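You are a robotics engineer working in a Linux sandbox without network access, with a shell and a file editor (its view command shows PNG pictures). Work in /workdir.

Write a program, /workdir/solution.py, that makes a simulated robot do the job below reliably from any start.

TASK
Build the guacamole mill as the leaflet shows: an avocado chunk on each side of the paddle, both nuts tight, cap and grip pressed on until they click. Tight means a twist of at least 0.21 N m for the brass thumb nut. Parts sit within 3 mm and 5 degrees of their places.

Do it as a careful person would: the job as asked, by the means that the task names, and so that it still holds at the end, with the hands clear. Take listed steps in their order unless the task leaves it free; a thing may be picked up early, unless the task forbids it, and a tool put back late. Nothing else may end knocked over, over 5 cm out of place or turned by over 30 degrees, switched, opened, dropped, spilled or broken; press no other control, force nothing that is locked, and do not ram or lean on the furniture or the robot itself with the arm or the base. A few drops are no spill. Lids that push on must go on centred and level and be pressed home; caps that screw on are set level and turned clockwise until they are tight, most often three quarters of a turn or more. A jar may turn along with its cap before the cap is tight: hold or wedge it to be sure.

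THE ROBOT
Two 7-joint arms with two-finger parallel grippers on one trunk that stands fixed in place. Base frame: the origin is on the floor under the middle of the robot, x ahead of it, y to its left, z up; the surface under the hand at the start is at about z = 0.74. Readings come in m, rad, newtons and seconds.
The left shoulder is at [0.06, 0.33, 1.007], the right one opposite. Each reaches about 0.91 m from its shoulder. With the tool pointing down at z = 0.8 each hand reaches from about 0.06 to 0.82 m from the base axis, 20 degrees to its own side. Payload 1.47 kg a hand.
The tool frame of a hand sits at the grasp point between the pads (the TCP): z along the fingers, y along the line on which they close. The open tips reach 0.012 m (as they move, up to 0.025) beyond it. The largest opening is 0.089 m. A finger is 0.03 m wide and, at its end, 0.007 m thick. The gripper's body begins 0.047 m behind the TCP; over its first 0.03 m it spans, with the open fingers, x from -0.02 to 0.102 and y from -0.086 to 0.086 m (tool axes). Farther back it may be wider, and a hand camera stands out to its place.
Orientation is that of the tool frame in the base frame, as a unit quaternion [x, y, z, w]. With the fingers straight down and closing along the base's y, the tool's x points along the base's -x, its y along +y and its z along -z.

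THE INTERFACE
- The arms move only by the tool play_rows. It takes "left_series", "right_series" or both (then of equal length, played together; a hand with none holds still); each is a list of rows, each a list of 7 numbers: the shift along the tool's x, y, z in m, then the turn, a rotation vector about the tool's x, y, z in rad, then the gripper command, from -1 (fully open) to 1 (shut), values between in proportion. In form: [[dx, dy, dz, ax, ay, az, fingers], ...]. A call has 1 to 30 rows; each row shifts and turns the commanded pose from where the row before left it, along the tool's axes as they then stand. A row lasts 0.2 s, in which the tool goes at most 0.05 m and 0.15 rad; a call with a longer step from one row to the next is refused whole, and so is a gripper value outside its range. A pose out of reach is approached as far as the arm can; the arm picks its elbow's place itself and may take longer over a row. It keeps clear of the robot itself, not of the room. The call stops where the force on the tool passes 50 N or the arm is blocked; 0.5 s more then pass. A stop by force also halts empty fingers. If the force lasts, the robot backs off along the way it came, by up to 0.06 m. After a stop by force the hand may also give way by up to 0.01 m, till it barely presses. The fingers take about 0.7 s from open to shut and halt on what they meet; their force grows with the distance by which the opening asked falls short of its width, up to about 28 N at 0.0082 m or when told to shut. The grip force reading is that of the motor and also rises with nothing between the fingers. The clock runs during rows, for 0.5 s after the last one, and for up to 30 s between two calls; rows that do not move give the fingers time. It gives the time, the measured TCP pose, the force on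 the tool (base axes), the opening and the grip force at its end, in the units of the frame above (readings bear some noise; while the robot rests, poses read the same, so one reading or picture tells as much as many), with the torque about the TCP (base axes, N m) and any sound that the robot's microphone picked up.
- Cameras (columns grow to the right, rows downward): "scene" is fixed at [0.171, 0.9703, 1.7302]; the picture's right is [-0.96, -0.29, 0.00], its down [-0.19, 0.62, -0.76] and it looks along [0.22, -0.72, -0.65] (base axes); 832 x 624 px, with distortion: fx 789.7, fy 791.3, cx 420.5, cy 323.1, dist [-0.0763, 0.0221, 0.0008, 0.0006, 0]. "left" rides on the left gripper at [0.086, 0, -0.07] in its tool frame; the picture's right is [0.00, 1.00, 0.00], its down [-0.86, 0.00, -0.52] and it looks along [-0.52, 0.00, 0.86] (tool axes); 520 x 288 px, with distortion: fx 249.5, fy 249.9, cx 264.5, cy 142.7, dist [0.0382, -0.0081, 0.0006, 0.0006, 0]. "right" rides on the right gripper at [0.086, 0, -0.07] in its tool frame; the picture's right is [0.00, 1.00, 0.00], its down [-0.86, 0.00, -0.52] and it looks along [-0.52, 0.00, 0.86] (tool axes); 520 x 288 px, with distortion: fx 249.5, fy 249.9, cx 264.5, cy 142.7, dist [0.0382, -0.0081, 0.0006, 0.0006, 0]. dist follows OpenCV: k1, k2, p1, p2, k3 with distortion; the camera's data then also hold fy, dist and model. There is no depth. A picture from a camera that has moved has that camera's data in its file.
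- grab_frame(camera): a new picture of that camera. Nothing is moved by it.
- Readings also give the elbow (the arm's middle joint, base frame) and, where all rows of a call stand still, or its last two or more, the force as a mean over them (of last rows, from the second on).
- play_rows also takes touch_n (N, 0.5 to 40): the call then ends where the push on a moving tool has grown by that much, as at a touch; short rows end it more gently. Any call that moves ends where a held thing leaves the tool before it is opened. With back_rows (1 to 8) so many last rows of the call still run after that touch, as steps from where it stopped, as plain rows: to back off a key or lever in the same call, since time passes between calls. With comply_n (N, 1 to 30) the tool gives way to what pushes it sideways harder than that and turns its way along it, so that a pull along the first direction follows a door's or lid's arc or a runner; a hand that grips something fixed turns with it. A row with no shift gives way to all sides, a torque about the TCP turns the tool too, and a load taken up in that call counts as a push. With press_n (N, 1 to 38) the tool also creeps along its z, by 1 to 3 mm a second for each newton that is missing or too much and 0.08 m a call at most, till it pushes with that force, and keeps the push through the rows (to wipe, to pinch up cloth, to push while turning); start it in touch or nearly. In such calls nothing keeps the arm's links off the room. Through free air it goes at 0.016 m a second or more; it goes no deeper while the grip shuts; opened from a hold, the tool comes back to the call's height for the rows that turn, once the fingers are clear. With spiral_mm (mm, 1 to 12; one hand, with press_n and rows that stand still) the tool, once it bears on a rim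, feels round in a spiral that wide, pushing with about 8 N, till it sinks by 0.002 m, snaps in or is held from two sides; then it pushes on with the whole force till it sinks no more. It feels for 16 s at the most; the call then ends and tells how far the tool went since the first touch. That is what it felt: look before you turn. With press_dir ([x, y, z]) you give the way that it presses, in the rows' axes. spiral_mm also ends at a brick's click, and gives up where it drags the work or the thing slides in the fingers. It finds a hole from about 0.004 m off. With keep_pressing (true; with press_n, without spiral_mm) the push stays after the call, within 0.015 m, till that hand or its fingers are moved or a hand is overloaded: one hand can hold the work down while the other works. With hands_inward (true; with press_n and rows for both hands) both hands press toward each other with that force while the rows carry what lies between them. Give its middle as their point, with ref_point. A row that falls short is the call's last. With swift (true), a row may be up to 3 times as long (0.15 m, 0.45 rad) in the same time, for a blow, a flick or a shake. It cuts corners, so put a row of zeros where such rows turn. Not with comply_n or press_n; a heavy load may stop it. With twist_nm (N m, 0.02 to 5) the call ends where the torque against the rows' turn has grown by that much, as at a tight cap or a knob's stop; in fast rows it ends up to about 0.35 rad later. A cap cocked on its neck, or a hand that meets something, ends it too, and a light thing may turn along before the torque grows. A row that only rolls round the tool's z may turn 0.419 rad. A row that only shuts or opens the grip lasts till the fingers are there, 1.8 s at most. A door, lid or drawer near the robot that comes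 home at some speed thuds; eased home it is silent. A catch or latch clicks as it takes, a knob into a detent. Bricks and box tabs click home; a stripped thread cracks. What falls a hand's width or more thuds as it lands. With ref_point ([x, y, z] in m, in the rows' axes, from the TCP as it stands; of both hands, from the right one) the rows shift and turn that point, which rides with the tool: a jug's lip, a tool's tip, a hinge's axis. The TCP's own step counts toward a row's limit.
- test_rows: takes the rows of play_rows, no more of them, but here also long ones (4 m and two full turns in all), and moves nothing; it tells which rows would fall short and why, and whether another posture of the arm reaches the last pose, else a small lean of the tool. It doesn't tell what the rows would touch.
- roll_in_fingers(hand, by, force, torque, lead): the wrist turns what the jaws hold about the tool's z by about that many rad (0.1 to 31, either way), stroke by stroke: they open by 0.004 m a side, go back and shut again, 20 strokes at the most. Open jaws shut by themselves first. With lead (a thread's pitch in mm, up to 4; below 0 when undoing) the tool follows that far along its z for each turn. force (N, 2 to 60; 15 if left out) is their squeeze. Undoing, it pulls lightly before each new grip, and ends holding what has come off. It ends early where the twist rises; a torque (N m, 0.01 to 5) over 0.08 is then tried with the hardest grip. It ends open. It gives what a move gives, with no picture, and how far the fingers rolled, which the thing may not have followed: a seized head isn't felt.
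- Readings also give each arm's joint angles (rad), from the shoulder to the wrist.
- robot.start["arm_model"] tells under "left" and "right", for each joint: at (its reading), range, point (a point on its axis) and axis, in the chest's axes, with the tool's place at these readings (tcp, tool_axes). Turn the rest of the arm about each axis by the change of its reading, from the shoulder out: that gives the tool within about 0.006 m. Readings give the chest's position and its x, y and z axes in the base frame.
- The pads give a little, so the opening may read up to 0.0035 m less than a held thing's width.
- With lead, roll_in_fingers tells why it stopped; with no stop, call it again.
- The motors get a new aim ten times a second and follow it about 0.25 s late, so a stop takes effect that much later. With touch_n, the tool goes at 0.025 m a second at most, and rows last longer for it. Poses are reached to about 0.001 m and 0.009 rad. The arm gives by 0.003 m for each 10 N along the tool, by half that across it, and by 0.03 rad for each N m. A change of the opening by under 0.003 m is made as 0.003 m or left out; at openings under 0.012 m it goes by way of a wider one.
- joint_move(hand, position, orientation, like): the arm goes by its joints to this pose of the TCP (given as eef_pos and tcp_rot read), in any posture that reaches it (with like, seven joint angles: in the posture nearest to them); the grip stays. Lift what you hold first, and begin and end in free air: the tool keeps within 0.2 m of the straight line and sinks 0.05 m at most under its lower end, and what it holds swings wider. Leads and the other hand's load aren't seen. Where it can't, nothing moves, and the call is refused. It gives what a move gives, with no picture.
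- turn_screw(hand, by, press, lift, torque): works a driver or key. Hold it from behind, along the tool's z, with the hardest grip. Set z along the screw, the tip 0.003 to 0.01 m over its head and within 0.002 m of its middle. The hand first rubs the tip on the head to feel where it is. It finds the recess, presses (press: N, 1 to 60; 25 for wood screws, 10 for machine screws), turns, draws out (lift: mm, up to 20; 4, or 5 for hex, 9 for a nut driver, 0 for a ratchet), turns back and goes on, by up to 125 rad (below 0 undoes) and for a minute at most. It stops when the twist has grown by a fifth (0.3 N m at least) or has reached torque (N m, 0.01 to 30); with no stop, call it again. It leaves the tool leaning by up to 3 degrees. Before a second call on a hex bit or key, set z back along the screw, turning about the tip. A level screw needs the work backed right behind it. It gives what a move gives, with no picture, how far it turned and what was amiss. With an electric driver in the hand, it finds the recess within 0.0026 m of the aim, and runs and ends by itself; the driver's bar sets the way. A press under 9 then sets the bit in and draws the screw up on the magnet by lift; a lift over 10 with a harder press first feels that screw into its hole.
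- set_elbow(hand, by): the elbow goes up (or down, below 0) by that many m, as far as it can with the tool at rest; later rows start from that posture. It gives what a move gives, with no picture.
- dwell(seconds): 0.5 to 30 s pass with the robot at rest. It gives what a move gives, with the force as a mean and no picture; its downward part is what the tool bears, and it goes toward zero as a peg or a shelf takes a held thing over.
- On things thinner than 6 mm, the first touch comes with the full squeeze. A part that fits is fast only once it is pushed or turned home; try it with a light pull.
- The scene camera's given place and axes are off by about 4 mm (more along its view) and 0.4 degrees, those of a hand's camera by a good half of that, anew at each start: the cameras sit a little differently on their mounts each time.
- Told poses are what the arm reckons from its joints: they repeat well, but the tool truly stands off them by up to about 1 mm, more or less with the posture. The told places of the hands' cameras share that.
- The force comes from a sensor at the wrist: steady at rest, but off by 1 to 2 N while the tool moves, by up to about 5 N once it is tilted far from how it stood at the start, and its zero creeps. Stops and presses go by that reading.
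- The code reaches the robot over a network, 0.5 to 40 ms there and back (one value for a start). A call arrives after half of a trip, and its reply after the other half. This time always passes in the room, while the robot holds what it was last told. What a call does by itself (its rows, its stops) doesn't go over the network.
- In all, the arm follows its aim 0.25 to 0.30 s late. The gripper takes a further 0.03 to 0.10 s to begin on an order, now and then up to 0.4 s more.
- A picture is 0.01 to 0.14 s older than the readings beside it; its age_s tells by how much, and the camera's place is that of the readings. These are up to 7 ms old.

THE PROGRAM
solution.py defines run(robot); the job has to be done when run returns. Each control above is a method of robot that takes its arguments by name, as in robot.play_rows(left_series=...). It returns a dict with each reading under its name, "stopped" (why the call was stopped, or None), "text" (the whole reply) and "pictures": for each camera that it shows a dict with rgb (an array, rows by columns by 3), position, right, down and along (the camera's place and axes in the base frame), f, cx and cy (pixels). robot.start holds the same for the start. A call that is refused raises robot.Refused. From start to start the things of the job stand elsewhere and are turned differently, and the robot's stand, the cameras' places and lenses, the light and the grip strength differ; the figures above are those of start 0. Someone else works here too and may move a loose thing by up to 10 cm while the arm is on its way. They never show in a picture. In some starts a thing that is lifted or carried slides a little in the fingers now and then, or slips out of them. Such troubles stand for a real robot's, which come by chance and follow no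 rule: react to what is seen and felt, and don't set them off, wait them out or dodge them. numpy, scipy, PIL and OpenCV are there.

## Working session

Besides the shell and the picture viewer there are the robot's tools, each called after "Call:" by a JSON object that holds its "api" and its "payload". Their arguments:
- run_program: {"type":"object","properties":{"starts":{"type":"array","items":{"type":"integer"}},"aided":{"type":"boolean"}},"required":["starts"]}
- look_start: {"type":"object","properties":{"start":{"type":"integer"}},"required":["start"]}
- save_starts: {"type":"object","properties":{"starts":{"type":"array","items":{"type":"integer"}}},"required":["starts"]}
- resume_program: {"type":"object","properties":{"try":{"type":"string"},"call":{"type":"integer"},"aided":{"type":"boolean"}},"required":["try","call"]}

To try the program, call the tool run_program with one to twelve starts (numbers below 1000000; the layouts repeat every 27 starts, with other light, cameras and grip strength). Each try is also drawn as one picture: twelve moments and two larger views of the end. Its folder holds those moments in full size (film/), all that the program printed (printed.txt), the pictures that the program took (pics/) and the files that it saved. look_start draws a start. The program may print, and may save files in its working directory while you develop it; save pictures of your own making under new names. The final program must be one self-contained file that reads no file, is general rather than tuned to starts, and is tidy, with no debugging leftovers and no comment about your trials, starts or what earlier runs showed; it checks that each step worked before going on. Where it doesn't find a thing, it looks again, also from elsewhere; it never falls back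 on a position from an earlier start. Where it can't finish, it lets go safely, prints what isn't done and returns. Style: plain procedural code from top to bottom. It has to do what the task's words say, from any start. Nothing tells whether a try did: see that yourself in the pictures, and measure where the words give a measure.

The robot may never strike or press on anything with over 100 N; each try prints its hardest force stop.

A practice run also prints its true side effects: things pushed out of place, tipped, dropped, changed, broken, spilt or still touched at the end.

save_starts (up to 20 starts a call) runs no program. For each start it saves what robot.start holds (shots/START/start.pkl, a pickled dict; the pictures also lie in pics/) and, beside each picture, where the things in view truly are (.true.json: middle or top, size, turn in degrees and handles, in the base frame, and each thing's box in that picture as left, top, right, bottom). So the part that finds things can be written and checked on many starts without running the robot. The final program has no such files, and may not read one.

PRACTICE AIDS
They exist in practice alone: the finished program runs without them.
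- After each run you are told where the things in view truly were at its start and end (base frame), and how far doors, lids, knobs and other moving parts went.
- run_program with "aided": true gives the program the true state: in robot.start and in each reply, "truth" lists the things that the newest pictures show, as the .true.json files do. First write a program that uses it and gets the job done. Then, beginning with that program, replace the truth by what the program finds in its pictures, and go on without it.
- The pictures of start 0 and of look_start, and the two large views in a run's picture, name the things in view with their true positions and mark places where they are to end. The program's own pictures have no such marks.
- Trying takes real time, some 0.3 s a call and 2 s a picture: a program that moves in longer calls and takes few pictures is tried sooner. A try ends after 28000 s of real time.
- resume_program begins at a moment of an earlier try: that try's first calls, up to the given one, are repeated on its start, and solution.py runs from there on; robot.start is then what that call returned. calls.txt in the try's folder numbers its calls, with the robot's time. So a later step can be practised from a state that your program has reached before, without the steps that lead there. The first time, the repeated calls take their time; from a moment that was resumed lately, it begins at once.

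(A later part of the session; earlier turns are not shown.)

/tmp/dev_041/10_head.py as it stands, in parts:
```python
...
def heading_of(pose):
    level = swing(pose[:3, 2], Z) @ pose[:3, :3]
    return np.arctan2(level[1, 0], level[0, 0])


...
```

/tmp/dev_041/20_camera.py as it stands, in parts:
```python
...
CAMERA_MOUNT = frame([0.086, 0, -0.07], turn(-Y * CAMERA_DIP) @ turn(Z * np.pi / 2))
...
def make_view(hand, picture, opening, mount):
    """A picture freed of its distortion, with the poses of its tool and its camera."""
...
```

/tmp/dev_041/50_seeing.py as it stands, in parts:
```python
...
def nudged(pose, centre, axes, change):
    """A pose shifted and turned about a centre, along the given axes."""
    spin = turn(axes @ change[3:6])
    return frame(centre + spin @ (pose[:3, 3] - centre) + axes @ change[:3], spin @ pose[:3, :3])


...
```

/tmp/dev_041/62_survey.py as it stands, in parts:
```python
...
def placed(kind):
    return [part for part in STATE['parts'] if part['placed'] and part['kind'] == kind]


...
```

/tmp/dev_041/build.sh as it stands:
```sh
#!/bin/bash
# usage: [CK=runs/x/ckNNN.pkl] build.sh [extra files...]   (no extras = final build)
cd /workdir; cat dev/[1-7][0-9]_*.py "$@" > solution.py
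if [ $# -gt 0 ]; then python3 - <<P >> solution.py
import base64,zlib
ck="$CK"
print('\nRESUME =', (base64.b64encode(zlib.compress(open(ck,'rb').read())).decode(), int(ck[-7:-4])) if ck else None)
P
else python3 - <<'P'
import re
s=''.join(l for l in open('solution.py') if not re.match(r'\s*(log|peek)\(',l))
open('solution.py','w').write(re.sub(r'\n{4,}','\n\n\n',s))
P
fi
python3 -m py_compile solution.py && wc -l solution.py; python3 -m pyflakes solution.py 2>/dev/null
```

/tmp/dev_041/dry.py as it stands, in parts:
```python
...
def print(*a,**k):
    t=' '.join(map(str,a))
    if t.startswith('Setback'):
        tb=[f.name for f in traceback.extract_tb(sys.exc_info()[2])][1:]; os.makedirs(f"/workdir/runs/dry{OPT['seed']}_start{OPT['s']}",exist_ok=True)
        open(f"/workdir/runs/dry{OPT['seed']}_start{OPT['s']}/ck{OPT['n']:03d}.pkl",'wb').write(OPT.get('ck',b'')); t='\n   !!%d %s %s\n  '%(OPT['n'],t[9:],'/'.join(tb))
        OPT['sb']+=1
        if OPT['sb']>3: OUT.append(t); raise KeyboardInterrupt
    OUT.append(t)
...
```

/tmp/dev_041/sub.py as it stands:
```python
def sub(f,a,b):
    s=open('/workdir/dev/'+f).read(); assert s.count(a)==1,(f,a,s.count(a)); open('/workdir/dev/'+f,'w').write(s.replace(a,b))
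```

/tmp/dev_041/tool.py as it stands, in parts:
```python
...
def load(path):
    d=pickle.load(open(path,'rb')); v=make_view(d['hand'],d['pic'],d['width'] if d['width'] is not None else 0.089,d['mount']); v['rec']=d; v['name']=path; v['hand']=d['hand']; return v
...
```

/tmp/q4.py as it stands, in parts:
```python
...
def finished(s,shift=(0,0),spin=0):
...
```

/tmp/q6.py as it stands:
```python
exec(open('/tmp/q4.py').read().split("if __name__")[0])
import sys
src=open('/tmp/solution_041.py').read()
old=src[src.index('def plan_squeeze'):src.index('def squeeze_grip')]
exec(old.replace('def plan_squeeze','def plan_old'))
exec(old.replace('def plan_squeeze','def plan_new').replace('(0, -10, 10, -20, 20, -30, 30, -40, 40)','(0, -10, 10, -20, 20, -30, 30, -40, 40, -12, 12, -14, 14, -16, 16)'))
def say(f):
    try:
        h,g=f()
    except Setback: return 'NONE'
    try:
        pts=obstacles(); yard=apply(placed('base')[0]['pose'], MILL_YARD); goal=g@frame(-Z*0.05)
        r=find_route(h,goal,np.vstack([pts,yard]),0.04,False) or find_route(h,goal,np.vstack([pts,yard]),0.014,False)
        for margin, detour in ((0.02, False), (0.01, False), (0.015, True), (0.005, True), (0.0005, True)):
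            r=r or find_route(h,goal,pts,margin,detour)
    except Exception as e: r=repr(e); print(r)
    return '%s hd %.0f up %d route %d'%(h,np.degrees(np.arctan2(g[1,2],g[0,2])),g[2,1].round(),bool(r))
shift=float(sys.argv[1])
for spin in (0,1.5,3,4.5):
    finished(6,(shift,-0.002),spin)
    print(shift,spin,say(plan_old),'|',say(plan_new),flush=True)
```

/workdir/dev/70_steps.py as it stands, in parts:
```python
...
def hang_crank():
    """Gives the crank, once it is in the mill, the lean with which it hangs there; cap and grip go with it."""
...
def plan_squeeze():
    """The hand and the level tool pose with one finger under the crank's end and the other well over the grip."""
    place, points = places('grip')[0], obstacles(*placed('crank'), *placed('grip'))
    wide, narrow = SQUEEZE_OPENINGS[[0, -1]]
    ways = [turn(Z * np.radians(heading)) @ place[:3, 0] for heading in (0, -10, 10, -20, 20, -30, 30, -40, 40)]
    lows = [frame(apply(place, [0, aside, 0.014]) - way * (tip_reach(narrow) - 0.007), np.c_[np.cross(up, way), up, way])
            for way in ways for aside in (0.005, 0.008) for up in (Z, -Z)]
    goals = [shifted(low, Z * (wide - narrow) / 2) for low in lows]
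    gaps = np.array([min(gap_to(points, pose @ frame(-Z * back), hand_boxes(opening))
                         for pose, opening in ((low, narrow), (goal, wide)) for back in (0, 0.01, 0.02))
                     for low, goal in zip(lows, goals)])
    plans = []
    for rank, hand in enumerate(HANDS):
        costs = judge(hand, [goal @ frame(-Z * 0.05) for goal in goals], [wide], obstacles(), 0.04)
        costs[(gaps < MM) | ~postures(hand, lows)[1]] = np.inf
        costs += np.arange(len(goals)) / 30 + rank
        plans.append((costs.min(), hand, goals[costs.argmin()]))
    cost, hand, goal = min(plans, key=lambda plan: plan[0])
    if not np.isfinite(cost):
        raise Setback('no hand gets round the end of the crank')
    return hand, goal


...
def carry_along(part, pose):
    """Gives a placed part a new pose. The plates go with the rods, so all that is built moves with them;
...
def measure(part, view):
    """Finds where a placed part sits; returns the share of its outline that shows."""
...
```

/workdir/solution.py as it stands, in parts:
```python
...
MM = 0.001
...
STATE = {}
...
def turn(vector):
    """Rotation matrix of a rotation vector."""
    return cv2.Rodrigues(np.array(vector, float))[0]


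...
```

View /tmp/m442c.png

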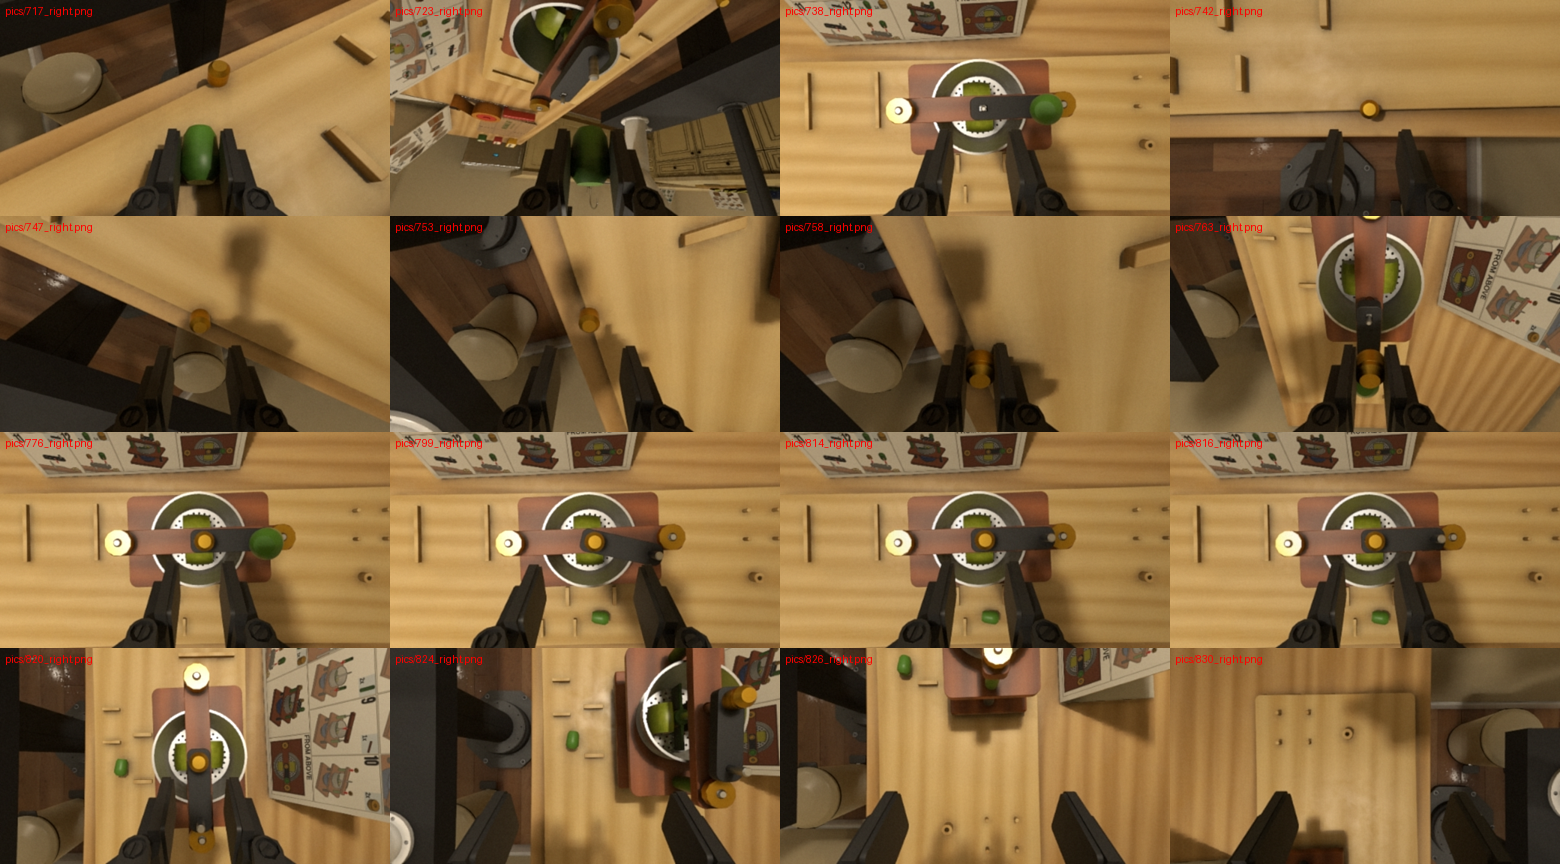

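```bash
cd /workdir; cat dev/z.py | head -60; cat runs/042_start438/pics/779_right.json | head -40; grep -n "^def look" -A22 solution.py; grep -n "^def hang_crank" -A9 solution.py
```

```text
exec(open('/workdir/dev/tool.py').read())
import re
def looks(run,a,b):
    return [int(m[1]) for m in re.finditer(r'#(\d+) look',open(f'runs/{run}/log.txt').read()) if a<=int(m[1])<=b]
def zoom(run,n,kind,scale=3,pad=30,model=True):
    v=at(run,n); im=show(v,scale); H=STATE['held']
    P=[(v['tool']@H['pose'] if H and p is H['part'] else p['pose']) for p in STATE['parts'] if p['kind']==kind]
    if model:
        for p in P: draw(im,v,kind,p,scale)
    c=crop(im,v,kind,P[0],scale,pad); cv2.putText(c,str(n),(3,14),0,0.5,(0,255,255),1); return c
{"position": [0.4567, -0.1557, 1.1605], "right": [-0.0005, -1.0, 0.0002], "down": [-1.0, 0.0005, 0.0022], "along": [-0.0022, -0.0002, -1.0], "f": 249.5, "cx": 264.5, "cy": 142.7, "fy": 249.9, "dist": [0.0382, -0.0081, 0.0006, 0.0006, 0], "model": "radial", "age_s": 0.045}370:def look(hand):
371-    picture = command('grab_frame', camera=hand)['pictures'][hand]
372-    return make_view(hand, picture, float(reading(hand, 'width')), STATE['mount'][hand])
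373-
374-
375-def get_ready(robot):
376-    STATE.update(robot=robot, readings=dict(robot.start), aim={}, fingers={}, mount={}, wood={}, parts=[], battens=[],
377-                 held=None, plan=None, heard='', failed=collections.Counter(), missed={hand: [] for hand in HANDS})
378-    STATE['least gap'] = 1.5 * MM
379-    for hand in HANDS:
380-        STATE['aim'][hand], STATE['fingers'][hand] = tool_pose(hand), -1.0
381-        STATE['mount'][hand] = calibrate([make_view(hand, robot.start['pictures'][hand], FULL_OPENING, CAMERA_MOUNT)])
382-
383-
384-# ---------------------------------------------------------------- the parts
385-
386-TABLE_TOP, BOARD_TOP = 0.74, 0.752
387-ROD_Y, ROD_LEDGE = 0.092, 0.183
388-# Some flat parts lie on two battens each: their length and their places along the part (mm).
389-BATTENS = {'deck': (120, (-71, 71)), 'bridge': (40, (-50, 50)), 'crank': (36, (-66, 3))}
390-# The bench round the mill, in the axes of its base: the board's corners, the table's near edge and the wall.
391-BOARD_LOW, BOARD_HIGH = np.array([-0.225, -0.43]), np.array([0.105, 0.43])
392-TABLE_EDGE, WALL = -0.254, -0.575
--
2282:def look_for_fallen(part, spot):
2283-    """Finds a part again that left the fingers at a spot: under that spot, or else anywhere on the bench."""
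2284-    STATE.update(held=None, plan=None)
2285-    forget(part)
2286-    attempt(search_round, part['kind'], np.array([*spot[:2], BOARD_TOP + 0.04]))
2287-    if is_missing(part['kind']):
2288-        search(part['kind'])
2289-
2290-
2291-def recover():
2292-    """After a setback: returns what a hand still holds, gives up what it has lost, and doubts the mill's place."""
2293-    held, plan = STATE['held'], STATE['plan']
2294-    if plan:
2295-        plan['grip']['cost'] += 1
2296-        STATE['failed'][plan['kind'], plan['hand']] += 1
2297-    for part in STATE['parts']:
2298-        part.pop('seen by', None)
2299-    if held:
2300-        seat = held['seat']
2301-        off = held_pose()[:3, 3] - seat['pose'][:3, 3]
2302-        in_mill = 'place' in seat and np.linalg.norm(off[:2]) < 8 * MM and off[2] < max([0.012, *seat['catches']])
2303-        if is_held_as_taken() if in_mill else is_held():
2304-            put_back()
1952:def hang_crank():
1953-    """Gives the crank, once it is in the mill, the lean with which it hangs there; cap and grip go with it."""
1954-    for crank in placed('crank'):
1955-        sag = CRANK_SAGS[any(cap.get('fast') for cap in placed('cap'))]
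1956-        crank['pose'] = frame(crank['pose'][:3, 3], turn(Z * heading_of(crank['pose'])) @ turn(X * sag))
1957-        for part in placed('grip') + placed('cap'):
1958-            part['pose'] = places(part['kind'])[0]
1959-
1960-
1961-def let_go(seat):
```

```bash
cd /workdir; cat > /tmp/q7.py <<'E'
exec(open('/tmp/q6.py').read().split("shift=float")[0])
exec(old.replace('def plan_squeeze','def plan_new').replace('(0, -10, 10, -20, 20, -30, 30, -40, 40)','(0, -10, 10, -20, 20, -30, 30, -40, 40, -12, 12, -14, 14, -16, 16, -18, 18)'))
import json
finished(6)
pic=json.load(open('runs/042_start438/pics/779_right.json'))
pic['rgb']=cv2.imread('runs/042_start438/pics/779_right.png')[...,::-1].copy()
view=make_view('right',pic,0.089,CAMERA_MOUNT)
for rep in range(2):
  for kind in ('deck','bridge','crank','grip'):
    p=placed(kind)[0]; s=measure(p,view); print(kind,round(s,2),p['pose'][:3,3].round(4),round(np.degrees(heading_of(p['pose'])),1))
hang_crank()
print(say(plan_old),'|',say(plan_new))
crank=placed('crank')[0]; P=crank['pose'].copy()
for d in (-3,-2,-1,1,2,3):
    carry_along(crank, nudged(P,P[:3,3],np.eye(3),[0,0,0,0,0,np.radians(d)])); hang_crank()
    print(d,say(plan_old),'|',say(plan_new),flush=True)
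E
time timeout 200 python3 /tmp/q7.py
```

```text
deck 0.74 [ 0.457  -0.1568  0.8491] 0.3
bridge 0.57 [ 0.4562 -0.1568  0.9211] 0.0
crank 0.62 [ 0.4569 -0.1574  0.9561] 0.7
grip 1.0 [ 0.4574 -0.2219  0.9644] 0.7
deck 0.77 [ 0.457  -0.1568  0.8492] 0.3
bridge 0.53 [ 0.4562 -0.1568  0.9212] 0.0
crank 0.62 [ 0.4569 -0.1574  0.9562] 0.7
grip 1.0 [ 0.4574 -0.2219  0.9645] 0.7
NONE | right hd -11 up 1 route 1
-3 right hd -12 up 1 route 1 | right hd -12 up 1 route 1
-2 right hd -11 up 1 route 1 | right hd -11 up 1 route 1
-1 right hd -10 up 1 route 1 | right hd -10 up 1 route 1
1 NONE | NONE
2 NONE | NONE
3 NONE | right hd -10 up 1 route 1
real	0m31.128s
user	0m31.149s
sys	0m0.085s
```

```bash
cd /workdir; python3 - <<'E'
exec(open('/workdir/dev/sub.py').read())
sub('70_steps.py', """    ways = [turn(Z * np.radians(heading)) @ place[:3, 0] for heading in (0, -10, 10, -20, 20, -30, 30, -40, 40)]
""", """    headings = (0, -10, 10, -20, 20, -30, 30, -40, 40, -12, 12, -14, 14, -16, 16)
    ways = [turn(Z * np.radians(heading)) @ place[:3, 0] for heading in headings]
""")
sub('70_steps.py', "costs[(gaps < MM) | ~postures", "costs[(gaps < min(MM, STATE['least gap'])) | ~postures")
E
dev/build.sh; diff /tmp/solution_041.py solution.py
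cat > /tmp/q8.py <<'E'
exec(open('/tmp/q6.py').read().split("shift=float")[0])
new=open('/workdir/solution.py').read()
exec(new[new.index('def plan_squeeze'):new.index('def squeeze_grip')].replace('def plan_squeeze','def plan_new'))
import json
if sys.argv[1]=='a':
    finished(6)
    pic=json.load(open('runs/042_start438/pics/779_right.json'))
    pic['rgb']=cv2.imread('runs/042_start438/pics/779_right.png')[...,::-1].copy()
    view=make_view('right',pic,0.089,CAMERA_MOUNT)
    for kind in ('deck','bridge','crank','grip')*2: measure(placed(kind)[0],view)
    crank=placed('crank')[0]; P=crank['pose'].copy()
    for d in (-2,-1,0,0.5,1,1.5,2,3):
        carry_along(crank, nudged(P,P[:3,3],np.eye(3),[0,0,0,0,0,np.radians(d)])); hang_crank()
        STATE['least gap']=1.5*MM; a=say(plan_new)
        STATE['least gap']=0.6*MM; print('438',d,a,'|',say(plan_new),flush=True)
for s in (range(0,10) if sys.argv[1]=='a' else range(10,27)):
    finished(s)
    (h,g),(h2,g2)=plan_old(),plan_new()
    print(s,'same' if h==h2 and np.allclose(g,g2) else 'DIFFERENT',flush=True)
E
time (for a in a b; do OMP_NUM_THREADS=1 timeout 400 python3 /tmp/q8.py $a > /tmp/q8$a.txt 2>&1 & done; wait); cat /tmp/q8a.txt /tmp/q8b.txt
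```

```text
2350 solution.py
2080c2080,2081
<     ways = [turn(Z * np.radians(heading)) @ place[:3, 0] for heading in (0, -10, 10, -20, 20, -30, 30, -40, 40)]
---
>     headings = (0, -10, 10, -20, 20, -30, 30, -40, 40, -12, 12, -14, 14, -16, 16)
>     ways = [turn(Z * np.radians(heading)) @ place[:3, 0] for heading in headings]
2090c2091
<         costs[(gaps < MM) | ~postures(hand, lows)[1]] = np.inf
---
>         costs[(gaps < min(MM, STATE['least gap'])) | ~postures(hand, lows)[1]] = np.inf
438 -2 right hd -11 up 1 route 1 | right hd -11 up 1 route 1
438 -1 right hd -10 up 1 route 1 | right hd -10 up 1 route 1
438 0 right hd -11 up 1 route 1 | right hd -11 up 1 route 1
438 0.5 right hd -11 up 1 route 1 | right hd -11 up 1 route 1
438 1 NONE | right hd -10 up 1 route 1
438 1.5 NONE | right hd -12 up 1 route 1
438 2 NONE | right hd -11 up 1 route 1
438 3 right hd -10 up 1 route 1 | right hd -10 up 1 route 1
0 same
1 same
2 same
3 same
4 same
5 same
6 same
7 same
8 same
9 same
10 same
11 same
12 same
13 same
14 same
15 same
16 same
17 same
18 same
19 same
20 same
21 same
22 same
23 same
24 same
25 same
26 same
real	1m28.254s
user	2m42.227s
sys	0m0.289s
```

```bash
cd /workdir; python3 -c "import solution; print(callable(solution.run))"; grep -nE "\b(log|peek|checkpoint)\(|_tb|truth|pickle|\bopen\(" solution.py; cp solution.py /tmp/solution_final.py
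```

```text
True
207:    return edge_rows(view, spots, pixels, normals, reach, -np.log(view['image'].mean(2) + 10))
520:        logs = np.log(cv2.GaussianBlur(view['image'], (0, 0), 0.6) + 6)
```

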